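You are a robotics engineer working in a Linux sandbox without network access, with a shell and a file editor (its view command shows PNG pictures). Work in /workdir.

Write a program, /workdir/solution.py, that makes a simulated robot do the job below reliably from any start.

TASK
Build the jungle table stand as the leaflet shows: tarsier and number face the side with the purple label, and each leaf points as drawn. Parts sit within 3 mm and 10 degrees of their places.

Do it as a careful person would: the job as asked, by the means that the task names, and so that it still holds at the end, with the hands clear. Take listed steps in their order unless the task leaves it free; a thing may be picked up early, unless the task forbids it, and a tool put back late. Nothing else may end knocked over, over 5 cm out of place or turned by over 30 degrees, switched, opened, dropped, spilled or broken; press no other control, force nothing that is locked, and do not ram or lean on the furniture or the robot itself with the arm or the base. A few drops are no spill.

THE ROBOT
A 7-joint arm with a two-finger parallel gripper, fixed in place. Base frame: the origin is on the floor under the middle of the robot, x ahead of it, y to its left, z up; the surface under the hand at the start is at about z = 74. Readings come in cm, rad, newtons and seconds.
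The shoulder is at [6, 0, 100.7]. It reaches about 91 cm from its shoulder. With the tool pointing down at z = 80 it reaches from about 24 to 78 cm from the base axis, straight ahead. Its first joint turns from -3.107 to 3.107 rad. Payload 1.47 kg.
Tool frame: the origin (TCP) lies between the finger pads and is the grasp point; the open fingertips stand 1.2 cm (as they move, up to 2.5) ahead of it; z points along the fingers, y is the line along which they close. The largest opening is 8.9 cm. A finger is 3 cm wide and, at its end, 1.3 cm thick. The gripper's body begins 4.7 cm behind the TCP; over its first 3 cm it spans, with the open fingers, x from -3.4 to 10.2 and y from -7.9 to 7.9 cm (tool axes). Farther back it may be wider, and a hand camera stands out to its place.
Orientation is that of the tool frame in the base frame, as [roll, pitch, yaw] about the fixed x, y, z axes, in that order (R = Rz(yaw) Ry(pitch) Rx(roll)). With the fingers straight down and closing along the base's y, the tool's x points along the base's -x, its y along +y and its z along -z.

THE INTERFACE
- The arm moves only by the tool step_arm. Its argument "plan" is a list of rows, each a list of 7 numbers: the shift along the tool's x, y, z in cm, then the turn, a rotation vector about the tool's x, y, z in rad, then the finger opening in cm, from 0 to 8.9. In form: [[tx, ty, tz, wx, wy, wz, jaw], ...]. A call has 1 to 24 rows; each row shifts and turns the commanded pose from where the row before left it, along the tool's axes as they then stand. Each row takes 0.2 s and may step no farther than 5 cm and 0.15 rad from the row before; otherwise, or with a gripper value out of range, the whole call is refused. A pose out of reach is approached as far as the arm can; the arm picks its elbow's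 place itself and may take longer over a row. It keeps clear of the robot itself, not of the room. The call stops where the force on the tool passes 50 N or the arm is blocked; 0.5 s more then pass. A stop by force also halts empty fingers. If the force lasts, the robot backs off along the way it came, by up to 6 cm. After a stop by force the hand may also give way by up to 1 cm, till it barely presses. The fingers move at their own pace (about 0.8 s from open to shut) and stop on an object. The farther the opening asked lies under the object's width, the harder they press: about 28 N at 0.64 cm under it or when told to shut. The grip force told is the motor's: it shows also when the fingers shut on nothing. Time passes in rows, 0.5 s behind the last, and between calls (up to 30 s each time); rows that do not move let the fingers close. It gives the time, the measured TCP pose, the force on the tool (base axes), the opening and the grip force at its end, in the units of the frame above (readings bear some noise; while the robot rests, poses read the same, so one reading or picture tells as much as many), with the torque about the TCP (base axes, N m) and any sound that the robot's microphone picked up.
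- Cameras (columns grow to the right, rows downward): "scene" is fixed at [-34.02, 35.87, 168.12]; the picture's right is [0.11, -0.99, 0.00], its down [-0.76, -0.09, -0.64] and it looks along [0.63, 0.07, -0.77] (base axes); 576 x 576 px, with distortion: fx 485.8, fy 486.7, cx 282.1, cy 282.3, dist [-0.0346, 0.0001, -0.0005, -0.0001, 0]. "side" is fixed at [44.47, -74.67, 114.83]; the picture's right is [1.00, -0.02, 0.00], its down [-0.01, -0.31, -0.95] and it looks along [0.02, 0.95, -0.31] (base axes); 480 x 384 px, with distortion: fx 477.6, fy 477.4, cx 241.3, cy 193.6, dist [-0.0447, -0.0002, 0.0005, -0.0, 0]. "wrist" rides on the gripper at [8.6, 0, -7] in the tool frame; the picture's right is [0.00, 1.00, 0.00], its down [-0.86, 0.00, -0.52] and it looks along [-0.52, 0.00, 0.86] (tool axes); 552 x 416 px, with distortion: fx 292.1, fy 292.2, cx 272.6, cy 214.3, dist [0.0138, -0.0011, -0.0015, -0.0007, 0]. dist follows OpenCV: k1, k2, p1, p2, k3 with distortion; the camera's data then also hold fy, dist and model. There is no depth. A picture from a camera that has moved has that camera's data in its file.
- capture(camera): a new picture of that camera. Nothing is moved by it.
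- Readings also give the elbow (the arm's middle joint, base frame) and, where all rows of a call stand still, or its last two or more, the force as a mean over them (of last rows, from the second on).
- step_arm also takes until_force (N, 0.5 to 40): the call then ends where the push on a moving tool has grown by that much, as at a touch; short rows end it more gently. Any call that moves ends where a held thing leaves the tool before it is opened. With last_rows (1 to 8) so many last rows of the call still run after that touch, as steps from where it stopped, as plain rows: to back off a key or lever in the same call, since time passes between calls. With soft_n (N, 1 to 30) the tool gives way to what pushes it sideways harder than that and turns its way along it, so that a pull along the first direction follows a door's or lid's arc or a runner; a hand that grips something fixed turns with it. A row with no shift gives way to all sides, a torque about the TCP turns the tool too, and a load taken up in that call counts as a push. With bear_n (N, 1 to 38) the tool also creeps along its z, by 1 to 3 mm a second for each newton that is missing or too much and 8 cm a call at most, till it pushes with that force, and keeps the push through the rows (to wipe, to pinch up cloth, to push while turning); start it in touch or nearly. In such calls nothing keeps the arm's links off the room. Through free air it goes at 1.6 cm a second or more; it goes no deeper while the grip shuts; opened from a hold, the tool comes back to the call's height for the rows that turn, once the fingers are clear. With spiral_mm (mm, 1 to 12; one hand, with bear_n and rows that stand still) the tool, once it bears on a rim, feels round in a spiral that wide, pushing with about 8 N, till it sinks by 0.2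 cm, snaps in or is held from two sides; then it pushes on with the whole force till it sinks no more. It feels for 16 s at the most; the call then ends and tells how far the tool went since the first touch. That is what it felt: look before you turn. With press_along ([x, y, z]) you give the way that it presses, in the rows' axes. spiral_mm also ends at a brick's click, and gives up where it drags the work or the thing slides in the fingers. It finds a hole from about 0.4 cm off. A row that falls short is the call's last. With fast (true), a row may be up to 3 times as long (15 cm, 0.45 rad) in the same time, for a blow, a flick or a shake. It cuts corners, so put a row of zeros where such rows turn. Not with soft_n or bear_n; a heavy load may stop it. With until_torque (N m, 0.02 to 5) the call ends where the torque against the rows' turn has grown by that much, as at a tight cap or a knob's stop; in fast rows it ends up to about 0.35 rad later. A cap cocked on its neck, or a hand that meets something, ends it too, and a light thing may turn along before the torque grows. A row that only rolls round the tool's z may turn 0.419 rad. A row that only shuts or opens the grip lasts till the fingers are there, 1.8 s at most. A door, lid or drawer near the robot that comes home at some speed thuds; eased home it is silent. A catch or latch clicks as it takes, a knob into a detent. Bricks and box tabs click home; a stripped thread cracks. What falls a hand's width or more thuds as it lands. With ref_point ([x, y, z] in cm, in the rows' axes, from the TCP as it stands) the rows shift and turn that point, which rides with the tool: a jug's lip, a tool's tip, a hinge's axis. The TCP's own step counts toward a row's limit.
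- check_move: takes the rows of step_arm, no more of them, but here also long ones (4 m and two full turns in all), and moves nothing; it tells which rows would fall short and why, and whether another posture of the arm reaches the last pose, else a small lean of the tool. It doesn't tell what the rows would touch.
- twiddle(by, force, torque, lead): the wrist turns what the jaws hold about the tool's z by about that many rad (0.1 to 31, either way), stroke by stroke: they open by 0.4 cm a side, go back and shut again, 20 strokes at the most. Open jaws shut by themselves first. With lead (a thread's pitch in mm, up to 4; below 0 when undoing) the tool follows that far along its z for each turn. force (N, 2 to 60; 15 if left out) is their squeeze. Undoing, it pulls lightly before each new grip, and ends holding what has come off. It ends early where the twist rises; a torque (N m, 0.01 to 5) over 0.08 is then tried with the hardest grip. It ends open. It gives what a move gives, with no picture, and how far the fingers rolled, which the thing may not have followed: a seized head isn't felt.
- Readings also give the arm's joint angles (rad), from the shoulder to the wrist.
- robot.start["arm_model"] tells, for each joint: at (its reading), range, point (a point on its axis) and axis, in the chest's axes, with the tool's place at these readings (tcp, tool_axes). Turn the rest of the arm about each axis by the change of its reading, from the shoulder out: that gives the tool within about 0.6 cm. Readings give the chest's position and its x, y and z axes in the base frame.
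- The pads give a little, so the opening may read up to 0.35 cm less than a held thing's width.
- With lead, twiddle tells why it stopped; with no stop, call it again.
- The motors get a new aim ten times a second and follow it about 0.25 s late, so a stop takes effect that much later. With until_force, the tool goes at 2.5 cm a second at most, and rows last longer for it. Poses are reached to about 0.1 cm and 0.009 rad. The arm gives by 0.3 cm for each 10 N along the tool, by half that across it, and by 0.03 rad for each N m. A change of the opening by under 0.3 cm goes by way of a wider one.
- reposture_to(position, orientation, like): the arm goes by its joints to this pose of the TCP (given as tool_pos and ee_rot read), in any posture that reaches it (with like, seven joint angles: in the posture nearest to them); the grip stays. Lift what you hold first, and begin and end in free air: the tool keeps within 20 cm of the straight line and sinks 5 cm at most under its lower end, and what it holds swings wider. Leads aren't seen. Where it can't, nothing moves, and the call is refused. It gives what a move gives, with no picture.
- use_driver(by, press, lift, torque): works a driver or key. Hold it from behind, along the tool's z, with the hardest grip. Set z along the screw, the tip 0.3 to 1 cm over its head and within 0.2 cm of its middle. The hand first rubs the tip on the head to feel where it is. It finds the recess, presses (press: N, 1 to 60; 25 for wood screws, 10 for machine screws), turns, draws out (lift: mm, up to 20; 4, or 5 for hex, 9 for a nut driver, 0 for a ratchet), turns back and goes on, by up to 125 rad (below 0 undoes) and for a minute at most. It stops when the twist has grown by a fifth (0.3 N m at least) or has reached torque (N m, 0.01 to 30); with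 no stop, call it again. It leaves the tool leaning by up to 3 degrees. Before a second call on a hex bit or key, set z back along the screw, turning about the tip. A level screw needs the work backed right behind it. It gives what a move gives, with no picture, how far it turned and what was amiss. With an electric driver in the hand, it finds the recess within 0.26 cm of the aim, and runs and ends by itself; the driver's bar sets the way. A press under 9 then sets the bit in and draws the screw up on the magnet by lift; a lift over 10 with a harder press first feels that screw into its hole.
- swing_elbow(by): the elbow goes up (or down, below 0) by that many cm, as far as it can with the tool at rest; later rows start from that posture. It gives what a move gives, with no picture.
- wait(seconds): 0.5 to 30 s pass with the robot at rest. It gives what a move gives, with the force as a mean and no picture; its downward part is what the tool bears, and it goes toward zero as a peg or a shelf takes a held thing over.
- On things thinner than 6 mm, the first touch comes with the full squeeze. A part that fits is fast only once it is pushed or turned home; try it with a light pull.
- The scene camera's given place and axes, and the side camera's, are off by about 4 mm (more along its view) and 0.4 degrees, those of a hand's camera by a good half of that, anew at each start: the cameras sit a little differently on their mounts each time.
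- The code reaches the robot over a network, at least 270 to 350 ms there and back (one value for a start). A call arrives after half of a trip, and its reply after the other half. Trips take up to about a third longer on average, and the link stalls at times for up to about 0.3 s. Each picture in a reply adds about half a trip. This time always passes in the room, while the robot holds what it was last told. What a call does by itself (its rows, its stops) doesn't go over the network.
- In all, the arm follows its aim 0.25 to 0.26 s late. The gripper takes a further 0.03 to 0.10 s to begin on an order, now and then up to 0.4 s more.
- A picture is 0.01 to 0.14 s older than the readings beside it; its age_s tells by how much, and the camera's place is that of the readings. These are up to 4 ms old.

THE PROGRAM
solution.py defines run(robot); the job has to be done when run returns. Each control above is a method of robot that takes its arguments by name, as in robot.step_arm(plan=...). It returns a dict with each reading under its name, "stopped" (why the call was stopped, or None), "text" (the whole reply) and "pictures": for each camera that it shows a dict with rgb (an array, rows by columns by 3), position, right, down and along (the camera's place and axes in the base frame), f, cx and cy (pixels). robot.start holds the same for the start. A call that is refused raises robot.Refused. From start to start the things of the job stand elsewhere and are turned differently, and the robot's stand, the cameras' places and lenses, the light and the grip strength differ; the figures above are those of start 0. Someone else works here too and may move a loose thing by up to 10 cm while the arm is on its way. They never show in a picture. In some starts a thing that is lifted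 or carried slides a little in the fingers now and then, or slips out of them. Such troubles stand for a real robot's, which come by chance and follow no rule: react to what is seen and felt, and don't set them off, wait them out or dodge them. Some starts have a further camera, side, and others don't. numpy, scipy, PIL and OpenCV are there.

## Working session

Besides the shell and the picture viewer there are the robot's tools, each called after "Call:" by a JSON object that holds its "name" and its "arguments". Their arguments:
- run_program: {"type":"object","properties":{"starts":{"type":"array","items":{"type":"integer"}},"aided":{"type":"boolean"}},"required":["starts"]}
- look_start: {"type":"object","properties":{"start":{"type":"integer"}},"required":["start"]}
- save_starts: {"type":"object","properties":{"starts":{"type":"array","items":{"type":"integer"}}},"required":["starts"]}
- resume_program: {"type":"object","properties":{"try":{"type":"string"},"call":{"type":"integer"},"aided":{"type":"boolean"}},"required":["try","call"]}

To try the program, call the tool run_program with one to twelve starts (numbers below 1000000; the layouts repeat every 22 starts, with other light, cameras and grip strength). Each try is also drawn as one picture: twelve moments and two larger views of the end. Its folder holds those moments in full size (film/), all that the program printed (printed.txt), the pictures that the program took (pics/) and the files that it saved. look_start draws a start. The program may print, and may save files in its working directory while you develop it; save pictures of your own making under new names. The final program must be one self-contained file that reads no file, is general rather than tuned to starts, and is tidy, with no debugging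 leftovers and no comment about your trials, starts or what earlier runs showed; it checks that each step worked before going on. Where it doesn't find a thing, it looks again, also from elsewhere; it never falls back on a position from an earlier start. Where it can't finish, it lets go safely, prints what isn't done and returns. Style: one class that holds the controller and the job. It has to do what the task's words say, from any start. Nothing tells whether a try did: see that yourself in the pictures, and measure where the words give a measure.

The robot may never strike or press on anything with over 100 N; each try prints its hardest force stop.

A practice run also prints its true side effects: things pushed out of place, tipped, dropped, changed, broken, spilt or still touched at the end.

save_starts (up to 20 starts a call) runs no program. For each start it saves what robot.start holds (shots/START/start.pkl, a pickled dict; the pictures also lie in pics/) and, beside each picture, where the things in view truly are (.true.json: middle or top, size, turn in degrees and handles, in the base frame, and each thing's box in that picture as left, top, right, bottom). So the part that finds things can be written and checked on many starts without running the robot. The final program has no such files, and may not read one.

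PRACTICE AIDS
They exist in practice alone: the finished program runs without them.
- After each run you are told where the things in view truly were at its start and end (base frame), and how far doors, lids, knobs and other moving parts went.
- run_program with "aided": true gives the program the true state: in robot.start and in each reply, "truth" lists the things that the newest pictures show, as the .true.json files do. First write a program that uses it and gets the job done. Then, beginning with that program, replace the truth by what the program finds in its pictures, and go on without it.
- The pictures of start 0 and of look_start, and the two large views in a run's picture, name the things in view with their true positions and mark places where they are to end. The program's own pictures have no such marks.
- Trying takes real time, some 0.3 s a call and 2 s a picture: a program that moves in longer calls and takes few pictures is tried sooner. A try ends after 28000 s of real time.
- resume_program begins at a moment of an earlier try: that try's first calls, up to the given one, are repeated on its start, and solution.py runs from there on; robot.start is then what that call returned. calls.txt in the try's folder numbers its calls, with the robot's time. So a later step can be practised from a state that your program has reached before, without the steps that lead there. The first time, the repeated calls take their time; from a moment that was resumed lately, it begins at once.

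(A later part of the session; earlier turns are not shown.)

```bash
cd /workdir; cat src/e_job.py | sed -n 1,420p
```

```text
# ---------------------------------------------------------------- the job

# The leaflet's steps, each with the part's kind, the step whose peg it takes (None for the plinth's),
# its place from that part, its turn from the plinth, and how much of the peg stands free.
# The purple label faces -y, and a leaf that is not turned points to the right, along x.
STEPS = {
    'stump': ('stump', None, (0, 1.2, 2.2), 0, 1.4),
    'left flower': ('flower', None, (-4.31, -3.3, 2.2), 0, 1.2),
    'right flower': ('flower', None, (4.31, -3.3, 2.2), 0, 1.2),
    'body': ('body', 'stump', (0, 0, 2.38), 0, 1.4),
    'head': ('head', 'body', (0, 0, 4.18), 0, 1.4),
    'left ear': ('ear', 'head', (-1.45, 0, 4.0), 0, 0.9),
    'right ear': ('ear', 'head', (1.45, 0, 4.0), 0, 0.9),
    'low left cane': ('cane', None, (-8.01, 2, 2.2), 0, 1.4),
    'low right cane': ('cane', None, (8.01, 2, 2.2), 0, 1.4),
    'left leaf': ('leaf', 'low left cane', (0, 0, 5.21), np.pi, 2.6),
    'right leaf': ('leaf', 'low right cane', (0, 0, 5.21), 0, 2.6),
    'middle left cane': ('cane', 'low left cane', (0, 0, 6.4), 0, 1.4),
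    'top right cane': ('cane', 'low right cane', (0, 0, 6.4), 0, 1.4),
    'back leaf': ('leaf', 'middle left cane', (0, 0, 5.21), np.pi / 2, 2.6),
    'top left cane': ('cane', 'middle left cane', (0, 0, 6.4), 0, 1.4),
    'sign': ('sign', 'top right cane', (0, 0, 5.21), 0, 2.6),
    'crown': ('crown', 'top left cane', (0, 0, 5.21), 0, 2.6),
}
STEPS = {name: Record(name=name, kind=kind, on=on, place=shift(*place) @ turn(z=yaw), peg=free)
         for name, (kind, on, place, yaw, free) in STEPS.items()}
OVER_PARTS, OVER_TRAYS = TABLE + 9.5, TABLE + 4.3
PATIENCE = {'survey': 4, 'stand': 8}


def drawn_place(name):
    """Where the leaflet shows a part, in the plinth's frame."""
    return np.eye(4) if name is None else drawn_place(STEPS[name].on) @ STEPS[name].place


@lru_cache(None)
def stand_shape(names):
    """The plinth with these parts on it, as one shape."""
    return build(SHAPES['plinth'] + [(colour, carry(drawn_place(name), points))
                                     for name in names for colour, points in SHAPES[STEPS[name].kind]])


def righted(pose, tilt):
    """The pose, turned the shortest way toward upright till it has this tilt at most."""
    return turn(*unit(np.cross(pose[:3, 2], UP) + [1e-6, 0, 0]) * max(tilt_of(pose) - tilt, 0)) @ pose


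def footings(part):
    """The leans from which a part that is let go ends on its foot. A leaf on its back is raised by its tip."""
    tilt = tilt_of(part.pose)
    if part.kind == 'leaf' and tilt > 2:
        return [turn(y=-1.1)]
    leans = [righted(part.pose, 0), righted(part.pose, 1.1 if part.kind == 'leaf' else 0.2)]
    return leans if tilt > 0.05 else leans[:1]


def beddings(part):
    """The leans at which a lying part may be put down on its way to standing."""
    tilt = tilt_of(part.pose)
    if tilt > 1.95 and part.kind != 'leaf':
        return [part.pose, righted(part.pose, np.pi / 2)]
    return [part.pose] if tilt > LYING else []


def is_flat(part):
    return part.kind == 'leaf' or tilt_of(part.pose) > LYING


def cloud_of(things):
    return np.vstack([np.zeros((0, 3))] + [carry(thing.pose, skin_of(thing.kind)) for thing in things])


def without(things, thing):
    return [other for other in things if other is not thing]


def others_than(name, names):
    return tuple(other for other in names if other != name)


class StandBuilder:
    """Finds the parts and puts them on their pegs. A step that goes wrong raises RuntimeError and is begun anew."""

    def __init__(self, robot):
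        self.robot = robot
        self.jaw = WIDE
        self.stuck = self.alarmed = self.stand_lost = self.inspected = False
        self.note(robot.start)
        self.mount, self.white = np.eye(4), np.ones(3)
        self.table = self.plinth = self.held = self.lost_at = None
        self.tries = Counter()
        self.room, self.clutter = np.zeros((2, 0, 3))
        self.loose, self.failed, self.seated = [], [], ()
        self.random = np.random.default_rng(0)

    # ------------------------------------------------------------ what is where

    def stand(self, names=None):
        return [Record(kind='plinth', pose=self.plinth)] + [
            Record(kind=STEPS[name].kind, pose=self.plinth @ drawn_place(name))
            for name in (self.seated if names is None else names)] if self.plinth is not None else []

    def things(self, but=None):
        return self.stand() + without(self.loose, but)

    def cloud(self, but=None):
        return np.vstack([self.room, cloud_of(self.things(but))])

    def fixtures(self):
        return np.vstack([self.room, cloud_of(self.stand())])

    def to_do(self):
        return [step for step in STEPS.values() if step.name not in self.seated]

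    def boxes(self):
        """The hand, with what it holds."""
        boxes = hand_boxes(round(max(self.gap, self.jaw), 1))
        if self.held:
            corners = carry(self.held.pose, shape_of(self.held.kind).corners)
            boxes = np.vstack([boxes, [[corners.min(0), corners.max(0)]]])
        return boxes

    # ------------------------------------------------------------ moving

    def note(self, reply, aim=None):
        """Takes in a reply. Rows count from the commanded pose, so that is tracked beside the measured one."""
        self.tool = shift(*reply['tool_pos']) @ turn(*Rotation.from_euler('xyz', reply['ee_rot']).as_rotvec())
        self.gap, self.joints = reply['finger_gap'], reply['joint angles']
        self.weight, self.torque = -reply['ft_force'][2], np.linalg.norm(reply['wrist_torque'])
        self.alarmed |= 'thud' in reply['text']
        self.aim = self.tool
        if aim is not None and not reply['stopped']:
            miss = (self.tool - aim)[:3, 3]
            if np.linalg.norm(miss) < 0.5 and angle_between(aim, self.tool) < 0.015:
                self.aim = shift(*0.4 * miss) @ aim
        return reply['stopped']

    def follow(self, poses, pace=4.0, **options):
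        """Moves through the poses, and tells why the arm stopped early if it did."""
        rows = rows_for(self.aim, poses, self.jaw, pace)
        for first in range(0, len(rows), 24):
            some = rows[first:first + 24]
            stopped = self.note(self.robot.step_arm(plan=[row.numbers for row in some], **options), some[-1].end)
            if stopped:
                break
        if self.held and (self.gap < 0.25 or 'left the tool' in (stopped or '')):
            self.held, self.lost_at, lost = None, self.tool[:3, 3], self.held
            raise RuntimeError(f'the {lost.kind} has left the fingers')
        return stopped

    def move(self, *poses, pace=4.0, slack=0.6):
        """Moves through the poses, and makes up for a small miss at their end."""
        for route in (poses, poses[-1:]):
            stopped = self.follow(route, pace)
            miss = max(np.linalg.norm((self.tool - poses[-1])[:3, 3]), 15 * angle_between(self.tool, poses[-1]))
            if miss < slack:
                return
            if stopped or miss > 3:
                break
        self.stuck = not stopped
        raise RuntimeError(f'the arm fell short of its goal by {miss:.1f} cm ({stopped or "out of its range"})')

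    def set_jaw(self, width):
        if width != self.jaw:
            self.jaw = width
            self.follow([self.aim])

    def rise(self, by):
        self.follow(within_reach([raised(self.aim, by * share) for share in (0.2, 0.5, 1)]), pace=2.0)

    def gentlest(self, path, boxes, cloud, goal):
        """Of the ways near a clear path, the one that keeps the held part low and away from the table's edge."""
        routes, edge = [], margins(self.table.top)
        for share in (0, -0.2, 0.2, -0.4, 0.4):
            route = bowed(path, share)
            if share == 0 or arm_for(route[1:-1]).can.all() and clearance(route, boxes, cloud) > 2.2:
                route = dipped(route, boxes, cloud, OVER_TRAYS, goal)
                heights = (lowest(route, boxes)[:, -1] - TABLE).clip(1)
                risks = np.exp(-1.7 * cell_value(edge, route[:, :3, 3]) / heights) + 0.01 * heights + 0.05
                routes.append((risks.mean() * (1 + 2 * share ** 2), route))
        return min(routes, key=lambda route: route[0])[1]

    def travel(self, goal):
        """Goes up, across and down, no higher than it takes to clear everything. Parts are carried low and slowly."""
        if abs(self.joints[2]) > 0.45 and lowest(self.tool, self.boxes()).min() > OVER_PARTS - 1:
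            self.note(self.robot.swing_elbow(by=20))
        boxes, cloud, routes, pace = self.boxes(), self.cloud(), [], 3.0 if self.held else 4.0
        low = min(lowest(pose, boxes).min() - pose[2, 3] for pose in (self.aim, goal))
        for extra in (0, 2, 4, 7, 10, 14, 18, 23, 28):
            level = max(self.aim[2, 3], goal[2, 3], OVER_PARTS - low) + extra
            path = arc(*within_reach([raised(pose, level - pose[2, 3]) for pose in (self.aim, goal)]), pace)
            if lowest(path, boxes).min() > OVER_PARTS - 0.3:
                routes.append((clearance(path, boxes, cloud), path))
                if routes[-1][0] > 2.2:
                    break
        least, path = max(routes, key=lambda route: route[0], default=(0, []))
        if least < 0.3:
            raise RuntimeError('there is no clear way for the hand')
        if self.held and all(self.missing(kind) <= (kind == self.held.kind) for kind in FOLD):
            path = self.gentlest(path, boxes, cloud, goal)
        self.move(path[0], *path, path[-1], goal, pace=1.2 * pace, slack=1.2)

    def unwind(self):
        """Brings the arm, high over the table, to a posture with the elbow up and the wrist mid-range."""
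        pose = from_polar(bearing(self.tool[:3, 3]), 40, max(self.tool[2, 3], 104), 0, -0.3, 0)
        self.stuck = False
        self.note(self.robot.reposture_to(
            position=pose[:3, 3].tolist(), orientation=Rotation.from_matrix(pose[:3, :3]).as_euler('xyz').tolist(),
            like=joints_for(pose).tolist()))

    # ------------------------------------------------------------ looking

    def look(self):
        picture = self.robot.capture(camera='wrist')['pictures']['wrist']
        given = camera_pose(picture)
        view = make_view(picture, given @ self.mount, self.white)
        view.tool = given @ inverse(CAMERA)
        view.hand = [(finger_shape(round(self.gap, 1)), view.tool)]
        return view

    def look_at(self, point, count, near=16.0, spread=0.75, facing=(0, 0, 0)):
        """Views of a point from several sides, and by preference along the line of facing."""
        poses, costs, sights = lookouts(point, near, OVER_PARTS)
        cloud, chosen = self.cloud(), []
        costs += 5 * screened(point, sights, cloud) - 8 * np.abs(sights @ facing) + self.random.uniform(0, 0.1, len(costs))
        while len(chosen) < count and np.isfinite(costs).any():
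            apart_by = np.arccos((sights @ sights[chosen].T).clip(-1, 1)).min(1, initial=spread)
            best = np.argmin(costs - 3 * apart_by)
            costs[best] = np.inf
            if headroom(poses[best], hand_boxes(WIDE), cloud) > 2:
                chosen.append(best)
        if not chosen:
            raise RuntimeError('there is no free place to look from')
        views = []
        for pose in sorted(poses[chosen], key=lambda pose: to_polar(pose)[5]):
            self.travel(pose)
            self.set_jaw(WIDE)
            views.append(self.look())
        return views

    def sweep(self, distance, lean, bearings):
        views, cloud = [], self.cloud()
        for way in np.radians(bearings):
            pose = from_polar(way, distance, 101, 0, -np.radians(lean), 0)
            while headroom(pose, hand_boxes(WIDE), cloud) < 3 and pose[2, 3] < 112:
                pose = within_reach(raised(pose, 3))
            self.travel(pose)
            self.set_jaw(WIDE)
            views.append(self.look())
        return views

    def overview(self, aside=0):
        return (self.sweep(38, 28, np.arange(-58, 87, 36) + aside)
                + self.sweep(55, 47, np.arange(86, -55, -28) + aside))

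    def survey(self):
        """Finds the table, the leaflet, the plinth and the parts, and how the camera sits on the hand."""
        self.mount, self.white = np.eye(4), np.ones(3)
        aside = self.random.uniform(-12, 12) if self.table else 0
        self.unwind()
        views = self.overview(aside)
        outward = self.sweep(50, 70, np.arange(-55, 100, 22) + aside)
        self.white = white_of(views)
        for view in views + outward:
            view.rgb /= np.float32(self.white)
        self.table = map_table(views)
        leaflet = find_leaflet(views[5:] + outward) or find_leaflet(outward + self.sweep(50, 60, range(88, -50, -22)))
        self.room = np.vstack([self.table.room, leaflet.skin]) if leaflet else self.table.room
        if leaflet:
            self.table.top &= ~leaflet.shade
        plinth = find_plinth(views, self.table)
        if plinth is None:
            raise RuntimeError('the plinth is nowhere to be seen')
        close = self.look_at(carry(plinth, 3 * UP), 5, near=18, spread=1.0)
        mount, plinth = fit_mount(shape_of('plinth'), plinth, close)
        if fit(shape_of('plinth'), plinth, close, [0.1, 0.1, 0.03, 0.002, 0.002, 0.01]).match < 0.25:
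            raise RuntimeError('the plinth is not where it was')
        self.mount, self.plinth = mount, plinth
        for view in views:
            view.pose = view.pose @ self.mount
        self.loose = [part for part in find_parts(views, self.table, FOLD, self.stand(), False) if part.score > 0.5]
        self.review(views)

    def missing(self, kind):
        """How many more parts of a kind are needed than are known."""
        return sum(step.kind == kind for step in self.to_do()) - sum(part.kind == kind for part in self.loose)

    def is_gone(self, part, views):
        seen = agreement(shape_of(part.kind), part.pose, views, solids_of(self.things(part)))
        return seen.inside < 0.25 and seen.area > 0.15 * shape_of(part.kind).radius ** 2

    def review(self, views):
        """Forgets the loose parts that the views miss, and looks in them for the missing ones."""
        self.loose = [part for part in self.loose if not self.is_gone(part, views)]
        kinds = [kind for kind in FOLD if self.missing(kind) > 0]
        for part in find_parts(views, self.table, kinds, self.things(), True) if kinds else []:
            if part.score > 0.45 and self.missing(part.kind) > 0:
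                self.loose.append(part)

    def search(self, kind):
        """Looks for a missing part: first where it was lost, then all over the table."""
        if self.lost_at is not None:
            self.review(self.look_at(np.r_[self.lost_at[:2], TABLE], 2, near=28))
        self.lost_at = None
        if self.missing(kind) > 0:
            self.review(self.overview(self.random.uniform(-12, 12)))
        if not any(part.kind == kind for part in self.loose):
            self.tries['vain search'] += 1
            raise RuntimeError(f'no {kind} is to be seen')

    def measure(self, part):
        """Looks closely at a loose part, and at what is round it; from more sides if its front is in doubt."""
        views, others = self.look_at(middle_of(part), 2), self.things(part)
        turns = {'cane': spins(3, 4), 'stump': spins(3, 4), 'flower': spins(2, 6), 'ear': spins(4)}
        guesses = [refine(part.kind, part.pose @ spin, views, solids_of(others))
                   for spin in turns.get(part.kind, spins(1))]
        if max(guess.score for guess in guesses) < 0.62:
            guesses += find_parts(views, self.table, [part.kind], others, True, middle_of(part))
        best = max(guesses, key=lambda guess: guess.score)
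        if best.score < 0.35:
            self.loose, self.lost_at = without(self.loose, part), middle_of(part)
            raise RuntimeError(f'the {part.kind} is not where it was')
        moved = apart(best, part) > 3
        part.pose, part.score, part.views = best.pose, best.score, views
        if part.kind == 'ear' and not moved:
            self.find_front(part)
        self.review(views)
        self.clutter = find_clutter(middle_of(part), views, solids_of(self.things()))
        return self.measure(part) if moved else part

    def find_front(self, ear):
        """Settles which side of an ear is the red one."""
        for last in (False, True):
            red = red_share(ear.pose, ear.views, solids_of(self.things(ear)))
            if last or abs(red) > 0.3:
                ear.pose = ear.pose @ turn(z=np.pi * (red < 0))
                return
            ear.views += self.look_at(middle_of(ear), 2, facing=ear.pose[:3, 1])

    def track_stand(self, views, others=()):
        """Brings the plinth's pose up to date."""
        result = fit(stand_shape(self.seated), self.plinth, views, [0.3, 0.3, 0.03, 0.002, 0.002, 0.02],
                     [*solids_of(self.loose), *others])
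        self.stand_lost = result.match < 0.25
        if self.stand_lost:
            raise RuntimeError('the stand is not where it was')
        self.plinth = levelled(result.pose)

    def find_stand(self):
        """Finds the stand again after it has been moved."""
        shape = stand_shape(self.seated)
        views = self.look_at(carry(self.plinth, shape.middle), 3, near=32)
        result = fit(shape, find_shifted(shape, self.plinth, views), views, [0.6, 0.6, 0.03, 0.002, 0.002, 0.1],
                     solids_of(self.loose), reaches=(10, 8, 6, 4, 3, 2))
        if result.match > 0.25:
            self.plinth = levelled(result.pose)
        self.track_stand(views)

    def find_seat(self, step, views, others=()):
        """Where the part of a step belongs, on its peg as that stands now."""
        self.track_stand(views, others)
        drawn = self.plinth @ drawn_place(step.name)
        if step.on is None:
            return drawn
        rest = solids_of(self.stand(others_than(step.on, self.seated)))
        support = fit(shape_of(STEPS[step.on].kind), self.plinth @ drawn_place(step.on), views,
                      [0.15, 0.15, 0.02, 0.005, 0.005, 0.05], [*rest, *others], reaches=(4, 3, 2, 2))
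        seat = support.pose @ step.place
        return shift(*seat[:3, 3]) @ turn(z=heading(drawn) + 0.6 * wrap(heading(seat) - heading(drawn)))

    def measure_held(self, view):
        """Brings the pose of the part in the fingers up to date.

        It may have slid down in them or turned, but a turn can be told only where much of its outline shows.
        """
        kind, pose = self.held.kind, self.held.pose
        shape, own = shape_of(kind), Record(**vars(view))
        own.pose, own.hand = inverse(view.tool) @ view.pose, [(view.hand[0][0], np.eye(4))]
        plain = outline(shape, pose, own).weight.sum() > 17
        aside = 0.08 if plain else 0.03
        guesses = [fit(shape, raised(view.tool @ pose, -drop), [view], [aside, aside, 0.17, 0.01, 0.01, 0.02],
                       reaches=(8, 6, 4, 3, 2, 2)) for drop in (0, 0.5, 1)]
        result = guesses[np.argmax([guess.match for guess in guesses] - np.array([0, 0.12, 0.15]))]
        result.pose = inverse(view.tool) @ result.pose
        if plain:
            angles = (-0.3, -0.2, -0.13, -0.07, 0.07, 0.13, 0.2, 0.3) if result.match < 0.45 else ()
            starts = [result.pose] + [nudge(pose, np.r_[0, 0, 0, 0, angle, 0], 2 * UP) for angle in angles]
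            starts += [pose @ turn(z=angle) for angle in angles if kind == 'leaf']
            free = 0.06 if kind == 'leaf' else 0.004
            turned = max((fit(shape, start, [own], [0.3, 0.08, 0.4, free, 0.06, free], reaches=(12, 8, 6, 4, 3, 2))
                          for start in starts), key=lambda guess: guess.match)
            if turned.match > max(result.match + 0.12, 0.3 + 2 / (turned.seen + 1)):
                result = turned
        if result.match > 0.25:
            self.held.pose = result.pose
        elif plain and agreement(shape, pose, [own]).inside < 0.6:
            raise RuntimeError(f'the {kind} sits badly in the fingers')

    # ------------------------------------------------------------ choosing grips

    def at_source(self, part, grips, cloud):
        """How the grips suit a part where it is. Those that may snag, or are like one that failed, cost more."""
        floor = max(carry(part.pose, shape_of(part.kind).corners)[:, 2].min(), TABLE)
        source = judge(grips, part.pose, floor, cloud)
        source.cost += 5 * (1 - 0.6 ** snags(grips, part.pose, self.clutter))
        for tool in self.failed:
            change = part.pose @ grips.pose - tool
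            source.cost += 6 * np.exp(-((change * [2, 2, 2, 0.6]) ** 2).sum((1, 2)) / 2)
        return source

    def at_seat(self, step, grips, cloud):
        """How the grips suit a part's seat. Those that hide the part from the camera cost more."""
        seat = self.plinth @ drawn_place(step.name)
        beside_peg = cloud[np.linalg.norm((cloud - seat[:3, 3])[:, :2], axis=1) > 1.6]
        goals = [judge(grips, seat @ spin, TABLE + 2.2, beside_peg) for spin in spins(FOLD[step.kind])]
        for goal in goals:
            goal.cost += 4 * (grips.pose[:, 2, 0] - 0.17).clip(0)
        return goals

    def at_spots(self, part, grips, cloud, lean):
```

```bash
cd /workdir; cat src/e_job.py | sed -n 420,800p
```

```text
    def at_spots(self, part, grips, cloud, lean):
        """How they suit some free places on the bare table, well within reach, with the part at a lean."""
        shape = shape_of(part.kind)
        margin, edge = margins(self.table.bare & self.table.top), margins(self.table.top)
        spots = CELLS[margin > max(shape.radius, 3)]
        taken = np.vstack([cloud, cloud_of(self.stand(STEPS))])
        free = cKDTree(taken[:, :2]).query(spots[:, :2])[0] - shape.radius
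        off = np.abs(np.linalg.norm((spots - SHOULDER)[:, :2], axis=1) - 49)
        lying = min(tilt_of(part.pose), 1)
        worth = (free.clip(max=8 + 6 * lying) + 0.4 * cell_value(edge, spots).clip(max=8 + 8 * lying)
                 - 0.4 * (off - 7).clip(0) - (0.03 + 0.04 * lying) * np.linalg.norm(spots - part.pose[:3, 3], axis=1)
                 + 0.3 * cell_value(margin, spots).clip(max=9) + self.random.uniform(0, 0.5, len(spots)))
        chosen = []
        for spot in spots[free > 1.5][np.argsort(-worth[free > 1.5])]:
            if len(chosen) < 3 and all(np.linalg.norm(spot - other) > 10 for other in chosen):
                chosen.append(spot)
        rests = [grounded(part.kind, spin @ lean, 0) for spin in spins(12)]
        goals = [judge(grips, shift(*spot - carry(rest, shape.middle) * [1, 1, 0]) @ rest, TABLE, cloud)
                 for spot in chosen for rest in rests]
        return [goal for goal in goals if np.isfinite(goal.cost).any()]

    def at_stages(self, part, grips, cloud):
        """The same, with what it costs to go on from there: to the part's peg, or if it lies, to stand it up."""
        stages, steps = [], [step for step in self.to_do() if step.kind == part.kind]
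        for lean, stands in [(lean, True) for lean in footings(part)] + [(lean, False) for lean in beddings(part)]:
            goals = self.at_spots(part, grips, cloud, lean)
            if goals and steps:
                staged = Record(kind=part.kind, pose=goals[0].pose)
                later = grip_set(fine_rows(part.kind) if stands else rough_rows(staged))
                ends = (self.at_seat(steps[0], later, cloud) if stands
                        else self.at_spots(staged, later, cloud, footings(staged)[-1]))
                for goal in goals:
                    rest = levelled(goal.pose) if stands and tilt_of(lean) > 0.45 else goal.pose
                    onward = best_grip(later, judge(later, rest, TABLE, cloud), ends, 20)
                    goal.cost += 2 * tilt_of(lean) + (onward.cost if onward else 22)
            stages += goals
        return stages

    def in_the_way(self, grip, pose, but):
        """The loose part that comes nearest to the hand in a grip."""
        boxes = gripping_boxes(grip.width)
        return min(without(self.loose, but), key=lambda part: headroom(pose @ grip.pose, boxes, cloud_of([part])))

    def parts_for(self, kind):
        """The loose parts that are to be used, in their order: those near the stand go first."""
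        parts = sorted((part for part in self.loose if part.kind == kind), key=lambda part: -part.score)
        return sorted(parts[:len(parts) + min(self.missing(kind), 0)],
                      key=lambda part: np.linalg.norm((part.pose - self.plinth)[:2, 3]))

    def hemmed_in(self):
        """A part that the growing stand would make hard to get at."""
        for kind in FOLD:
            steps = [step.name for step in self.to_do() if step.kind == kind]
            for part, name in zip(self.parts_for(kind), steps):
                names = list(STEPS)[:list(STEPS).index(name)]
                cloud = cloud_of(self.stand(names))
                if len(names) > len(self.seated) + 1 and np.linalg.norm((cloud - middle_of(part))[:, :2], axis=1).min() < 10:
                    grips = grip_set(fine_rows(kind))
                    now, then = (best_grip(grips, self.at_source(part, grips, things), [ANYWHERE])
                                 for things in (cloud_of(self.stand()), cloud))
                    if now and (then is None or then.cost > now.cost + 2.5):
                        return part
        return None

    # ------------------------------------------------------------ handling

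    def hover(self, pose, grip):
        """Brings the opened fingers over a thing."""
        self.set_jaw(opening(grip.width))
        grasp = pose @ grip.pose
        self.travel(within_reach(raised(grasp, max(OVER_PARTS - lowest(grasp, self.boxes()).min(), 4.5))))

    def grasp(self, kind, pose, grip):
        """Lowers the fingers round a thing and closes them on it."""
        grasp = pose @ grip.pose
        self.failed.append(grasp)
        stopped = self.follow([within_reach(raised(grasp, 4)), raised(grasp, 1), grasp], pace=1.0, until_force=5)
        if stopped and self.tool[2, 3] > grasp[2, 3] + 0.4:
            raise RuntimeError(f'the fingers met something beside the {kind}')
        if not stopped and np.linalg.norm((self.tool - grasp)[:3, 3]) > 0.25:
            self.move(grasp)
        self.set_jaw(0.0)
        if not 0.6 * grip.width < self.gap < grip.width + 0.15:
            self.set_jaw(opening(grip.width))
            raise RuntimeError(f'the fingers did not close on the {kind} as they should')
        self.failed.clear()
        slip = (inverse(grasp) @ self.tool)[:3, 3] * [1, 0, 1]
        self.held = Record(kind=kind, pose=shift(*-slip) @ inverse(grip.pose), width=grip.width, source=pose)

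    def pick(self, part, grip):
        """Takes hold of a measured part and lifts it."""
        self.hover(part.pose, grip)
        view = self.look()
        if any(self.is_gone(other, [view]) for other in self.loose if apart(other, part) < 12):
            self.lost_at = middle_of(part)
            self.review([view])
            raise RuntimeError('something has been moved')
        part.pose = fit(shape_of(part.kind), part.pose, [*part.views, view], [0.2, 0.2, 0.2, 0.02, 0.02, 0.05],
                        solids_of(self.things(part)), reaches=(3, 2, 2)).pose
        self.grasp(part.kind, part.pose, grip)
        start = self.aim
        self.loose = without(self.loose, part)
        self.follow([*within_reach([raised(start, lift) for lift in (0.8, 2.5, 2.5, 2.5, 2.5)])], pace=1.0)
        if self.weight > 3 or self.torque > 0.12:
            self.follow([start], pace=0.5, until_force=5)
            self.failed.append(start)
            self.loose.append(part)
            self.let_go()
            raise RuntimeError(f'something comes along with the {part.kind}')
        self.rise(1.5)

    def let_go(self):
        held, self.held = self.held, None
        self.set_jaw(opening(held.width))
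        self.rise(6.5)

    def holding_at(self, pose, height=0.0):
        """The tool pose that puts the held part at, or above, a pose."""
        return raised(pose, height) @ inverse(self.held.pose)

    def set_down(self, pose):
        """Puts the held part on a free place of the table."""
        self.travel(within_reach(self.holding_at(pose, OVER_TRAYS - TABLE)))
        planned = self.holding_at(pose)
        with suppress(RuntimeError):
            self.measure_held(self.look())
        tool = self.holding_at(pose)
        if lowest(tool, self.boxes()[:-1]).min() < TABLE + 0.1 or not arm_for(tool).can:
            tool = planned
        self.move(within_reach(raised(tool, 4)), raised(tool, 1.5), pace=2.0)
        spare = lowest(tool, self.boxes()[:-1]).min() - TABLE - 0.3
        self.follow([raised(tool, -np.clip(spare, 1, 4))], pace=0.25, until_force=3)
        part = Record(kind=self.held.kind, pose=self.tool @ self.held.pose, score=0.9)
        self.let_go()
        self.loose.append(part)
        return part

    def put_away(self):
        """Frees the hand of the part that it holds."""
        part = Record(kind=self.held.kind, pose=self.held.source)
        grips = grip_set([(inverse(self.held.pose), self.held.width, 0.0)])
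        grip = best_grip(grips, ANYWHERE, self.at_stages(part, grips, self.cloud()))
        self.set_down(grip.goal if grip else self.held.source)

    def drag(self, part):
        """Draws a flat part that the fingers cannot get round toward the open, with their closed tips on top of it."""
        grips, cloud, skin = grip_set(pressing_rows(part)), self.cloud(part), carry(part.pose, skin_of(part.kind))
        low = cKDTree(cloud[cloud[:, 2] < skin[:, 2].max() + 3, :2])
        pins, goals = cKDTree(self.clutter[:, :2]), []
        for way in self.random.uniform(0, 2 * np.pi, 24):
            step = 4 * np.array([np.cos(way), np.sin(way), 0])
            swept = (skin + np.linspace(0.2, 1, 5)[:, None, None] * step)[..., :2]
            room = low.query(swept)[0].min(1).clip(max=4)
            if room.min() > 0.3 and cell_value(margins(self.table.top), swept[-1]).min() > 4:
                goals.append(judge(grips, shift(*step) @ part.pose, TABLE, cloud))
                goals[-1].cost += 4 - room[-1] + 10 * (pins.query(swept)[0] < 0.4).mean()
        grip = best_grip(grips, judge(grips, part.pose, TABLE, cloud), goals)
        self.failed.clear()
        if grip is None:
            raise RuntimeError(f'the {part.kind} cannot be got at where it is')
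        self.hover(part.pose, grip)
        self.set_jaw(0.0)
        touch = part.pose @ grip.pose
        deepest = raised(touch, max(skin[:, 2].min(), TABLE) + 0.25 - lowest(touch, self.boxes()).min())
        if self.follow([raised(touch, 1), deepest], pace=0.5, until_force=3) and self.tool[2, 3] < touch[2, 3] + 0.6:
            self.follow([self.aim] * 3 + [shift(*(grip.goal - part.pose)[:3, 3]) @ self.aim], pace=0.4, bear_n=4, soft_n=10)
            part.pose = grip.goal
        self.rise(6.5)

    def move_aside(self, part, limit=np.inf, depth=0):
        """Brings a measured part to a free place, as nearly upright as it can, if that costs less than the limit.

        If there is no limit and no way, it first moves the part that is in the way.
        """
        stands, cloud = tilt_of(part.pose) < LYING, self.cloud(part)
        grips = grip_set(rough_rows(part) + (fine_rows(part.kind) if stands else []))
        grip = best_grip(grips, self.at_source(part, grips, cloud), self.at_stages(part, grips, cloud), limit)
        if grip:
            self.pick(part, grip)
            self.set_down(grip.goal).moved = stands
        if grip or np.isfinite(limit):
            return grip is not None
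        grip = best_grip(grips, self.at_source(part, grips, self.fixtures()), [ANYWHERE])
        if grip is None or depth > 1 or len(self.loose) < 2:
            if is_flat(part):
                return self.drag(part)
            raise RuntimeError(f'the {part.kind} cannot be gripped where it is')
        return self.move_aside(self.measure(self.in_the_way(grip, part.pose, part)), depth=depth + 1)

    def press(self, seat):
        """Lowers the held part onto its peg as long as it gives, and tells how far above its seat it ends."""
        heights = [np.inf]
        goal = self.holding_at(seat, -0.5)
        while len(heights) < 3 or heights[-2] - heights[-1] > 0.12:
            self.follow([goal], pace=0.4, until_force=6)
            heights.append((self.tool @ self.held.pose - seat)[2, 3])
            if heights[-1] < 0.3:
                break
            goal = raised(self.aim, -heights[-1] - 0.5)
        return heights[-1]

    def insert(self, step, seat):
        """Carries the held part to its peg, pushes it home and lets go."""
        hover = 7 if step.kind == 'ear' else step.peg + 3  # Lower down, an ear would not stand out from the head.
        self.travel(within_reach(self.holding_at(seat, hover)))
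        for attempt in range(8):
            self.move(within_reach(self.holding_at(seat, hover)), pace=2.0)
            view = self.look()
            self.measure_held(view)
            found = self.find_seat(step, [view], [(shape_of(step.kind), view.tool @ self.held.pose)])
            seat = min((found @ spin for spin in spins(FOLD[step.kind])), key=lambda pose: angle_between(pose, seat))
            aside = shift(*carry(turn(z=2.4 * attempt), [min(0.04 * attempt, 0.14), 0, 0]))
            self.move(self.holding_at(aside @ seat, step.peg + 1), pace=1.0)
            if self.press(aside @ seat) < step.peg / 2:
                return self.let_go()
        raise RuntimeError(f'the {step.name} does not go onto its peg')

    def check(self, step, views):
        """How the part of a step sits on its peg."""
        shape, seat, others = shape_of(step.kind), self.plinth @ drawn_place(step.name), solids_of(self.stand())
        result = fit(shape, seat, views, [0.06, 0.06, 0.5, 0.02, 0.02, 0.08], others)
        seen = agreement(shape, result.pose, views, others)
        off = inverse(seat) @ result.pose
        result.there = seen.inside > 0.45 and result.match > 0.27
        result.home = result.there and off[2, 3] < 0.3 and abs(heading(off)) < 0.17
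        return result

    # ------------------------------------------------------------ the steps

    def nearer_place(self):
        """A free place to which the plinth can be slid if its pegs are too far away to work on, or else None."""
        def strain(pose):
            pegs = [carry(pose, STEPS[name].place[:3, 3]) for name in ('low left cane', 'low right cane')]
            return np.linalg.norm((pegs - SHOULDER)[:, :2], axis=1).max()

        if strain(self.plinth) < 70:
            return None
        foot = skin_of('plinth') * [1, 1, 0]
        floor = self.table.bare | (cKDTree(carry(self.plinth, foot)).query(CELLS)[0] < 2)
        things = cKDTree(np.vstack([self.room, cloud_of(self.loose)])[:, :2])
        margin = min(things.query(carry(self.plinth, foot)[:, :2])[0].min(), 2) - 0.2
        places = []
        for x, y, angle in product(range(-14, 15, 2), range(-14, 15, 2), np.arange(-0.9, 0.91, 0.15)):
            path = [shift(x * share, y * share) @ self.plinth @ turn(z=angle * share) for share in (1, 0.75, 0.5, 0.25)]
            places.append((max(strain(path[0]), 64) + 0.15 * np.hypot(x, y) + abs(angle), path))
        for cost, path in sorted(places, key=lambda place: place[0]):
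            if cost > strain(self.plinth) - 2:
                break
            points = np.array([carry(pose, foot) for pose in path])
            if cell_value(floor, points).mean(1).min() > 0.995 and things.query(points[..., :2])[0].min() > margin:
                return path[0]
        return None

    def place_plinth(self, goal):
        """Takes the plinth by its middle peg, eases it off the table and slides it to a place."""
        grips, cloud = grip_set(fine_rows('plinth')), np.vstack([self.room, cloud_of(self.loose)])
        grip = best_grip(grips, judge(grips, self.plinth, TABLE + 2.2, cloud), [judge(grips, goal, TABLE + 2.2, cloud)])
        if grip is None:
            raise RuntimeError('the plinth cannot be gripped where it is')
        self.hover(self.plinth, grip)
        self.track_stand([self.look()])
        self.grasp('plinth', self.plinth, grip)
        self.stand_lost = True
        try:
            self.follow([raised(self.aim, 0.8), self.holding_at(goal, 0.8)], pace=0.6)
            self.follow([raised(self.aim, -1.5)], pace=0.2, until_force=10)
        finally:
            self.plinth = levelled(self.tool @ inverse(grip.pose))
            if self.held:
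                self.let_go()

    def settle(self, step, views):
        """Counts a step as done if its part is home. A part that sits amiss is counted as loose again."""
        result = self.check(step, views)
        if not result.home:
            result = self.check(step, self.look_at(carry(result.pose, shape_of(step.kind).middle), 2))
        if result.home or result.there and self.tries['reseating', step.name] > 1:
            self.seated, self.lost_at = self.seated + (step.name,), None
        elif result.there:
            self.tries['reseating', step.name] += 1
            self.loose.append(Record(kind=step.kind, pose=result.pose, score=1.0, moved=True))
        else:
            self.lost_at, self.alarmed = result.pose[:3, 3], True

    def do_step(self, step):
        """Fetches a part and seats it, or moves a part to where that can be done."""
        if self.missing(step.kind) > 0:
            seat = carry(self.plinth @ drawn_place(step.name), shape_of(step.kind).middle)
            if self.lost_at is not None and np.linalg.norm((self.lost_at - seat)[:2]) < 4:
                self.settle(step, self.look_at(seat, 1))
            if step.name in self.seated:
                return None
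        if self.missing(step.kind) > 0:
            self.search(step.kind)
        early = self.hemmed_in()
        if early:
            return self.move_aside(self.measure(early))
        part = self.measure(self.parts_for(step.kind)[0])
        if len(self.failed) > 2 and is_flat(part):
            return self.drag(part)
        grips, cloud = grip_set(fine_rows(part.kind)), self.cloud(part)
        seats = self.at_seat(step, grips, cloud)
        ideal = best_grip(grips, ANYWHERE, self.at_seat(step, grips, self.fixtures()))
        if ideal is None:
            raise RuntimeError('the hand has no room at the peg')
        if best_grip(grips, ANYWHERE, seats, ideal.cost + 2) is None:
            return self.move_aside(self.measure(self.in_the_way(ideal, ideal.goal, part)))
        grip = best_grip(grips, self.at_source(part, grips, cloud), seats) if tilt_of(part.pose) < LYING else None
        if grip is None:
            return self.move_aside(part)
        if grip.cost > ideal.cost + 2.5 and not getattr(part, 'moved', False) and self.move_aside(part, grip.cost + 1):
            return None
        self.pick(part, grip)
        self.insert(step, grip.goal)
        return self.settle(step, [self.look()])

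    def inspect(self):
        """Looks the stand over, and takes up again the steps whose parts have come off."""
        views = self.look_at(carry(self.plinth, 11 * UP), 3, near=28, spread=1.0, facing=self.plinth[:3, 1] / 2)
        self.track_stand(views)
        for name, thing in reversed(list(zip(self.seated, self.stand()[1:]))):
            result = fit(shape_of(thing.kind), thing.pose, views, [0.06, 0.06, 0.03, 0.005, 0.005, 0.03],
                         solids_of(self.stand(others_than(name, self.seated))), reaches=(3, 2, 2))
            if result.match < 0.25 and result.seen > 25:
                self.seated, self.lost_at = others_than(name, self.seated), middle_of(thing)
        self.inspected, self.alarmed = not self.to_do(), False

    def next_move(self):
        """The name of what is to be done now, and the action that does it."""
        if self.plinth is None:
            return 'survey', self.survey
        if self.stand_lost:
            return 'stand', self.find_stand
        goal = None if self.seated or self.tries['plinth'] > 1 else self.nearer_place()
        if goal is not None:
            return 'plinth', partial(self.place_plinth, goal)
        if self.to_do() and not (self.alarmed and self.seated):
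            return self.to_do()[0].name, partial(self.do_step, self.to_do()[0])
        return 'inspection', self.inspect

    def recover(self):
        """Gets the hand clear and empty after a trouble."""
        self.rise(5)
        if self.stuck:
            self.rise(112 - self.tool[2, 3])
            self.unwind()
        if self.held:
            self.put_away()

    def attempt(self, name, action):
        self.tries[name] += 1
        try:
            action()
        except (RuntimeError, self.robot.Refused) as trouble:
            print(f'{name}: {trouble}')
            return False
        return True

    def lower_and_let_go(self):
        """Lowers the held part to whatever is under it."""
        self.follow([raised(self.aim, TABLE - lowest(self.aim, self.boxes()).min())], pace=0.5, until_force=3)
        self.let_go()

    def work(self):
        while not self.inspected:
            name, action = self.next_move()
            if self.tries[name] >= PATIENCE.get(name, 30) or self.tries['vain search'] > 5:
                break
            if not self.attempt(name, action):
                any(self.attempt('recovery', self.recover) for _ in range(3))
            if self.held:
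                self.attempt('letting go', self.lower_and_let_go)
        self.attempt('leaving', partial(self.rise, 8))
        if self.to_do():
            print('Not done: ' + ', '.join(step.name for step in self.to_do()))
        else:
            print('The stand is built.' if self.inspected else 'The stand is built, but could not be looked over.')


def run(robot):
    StandBuilder(robot).work()
```

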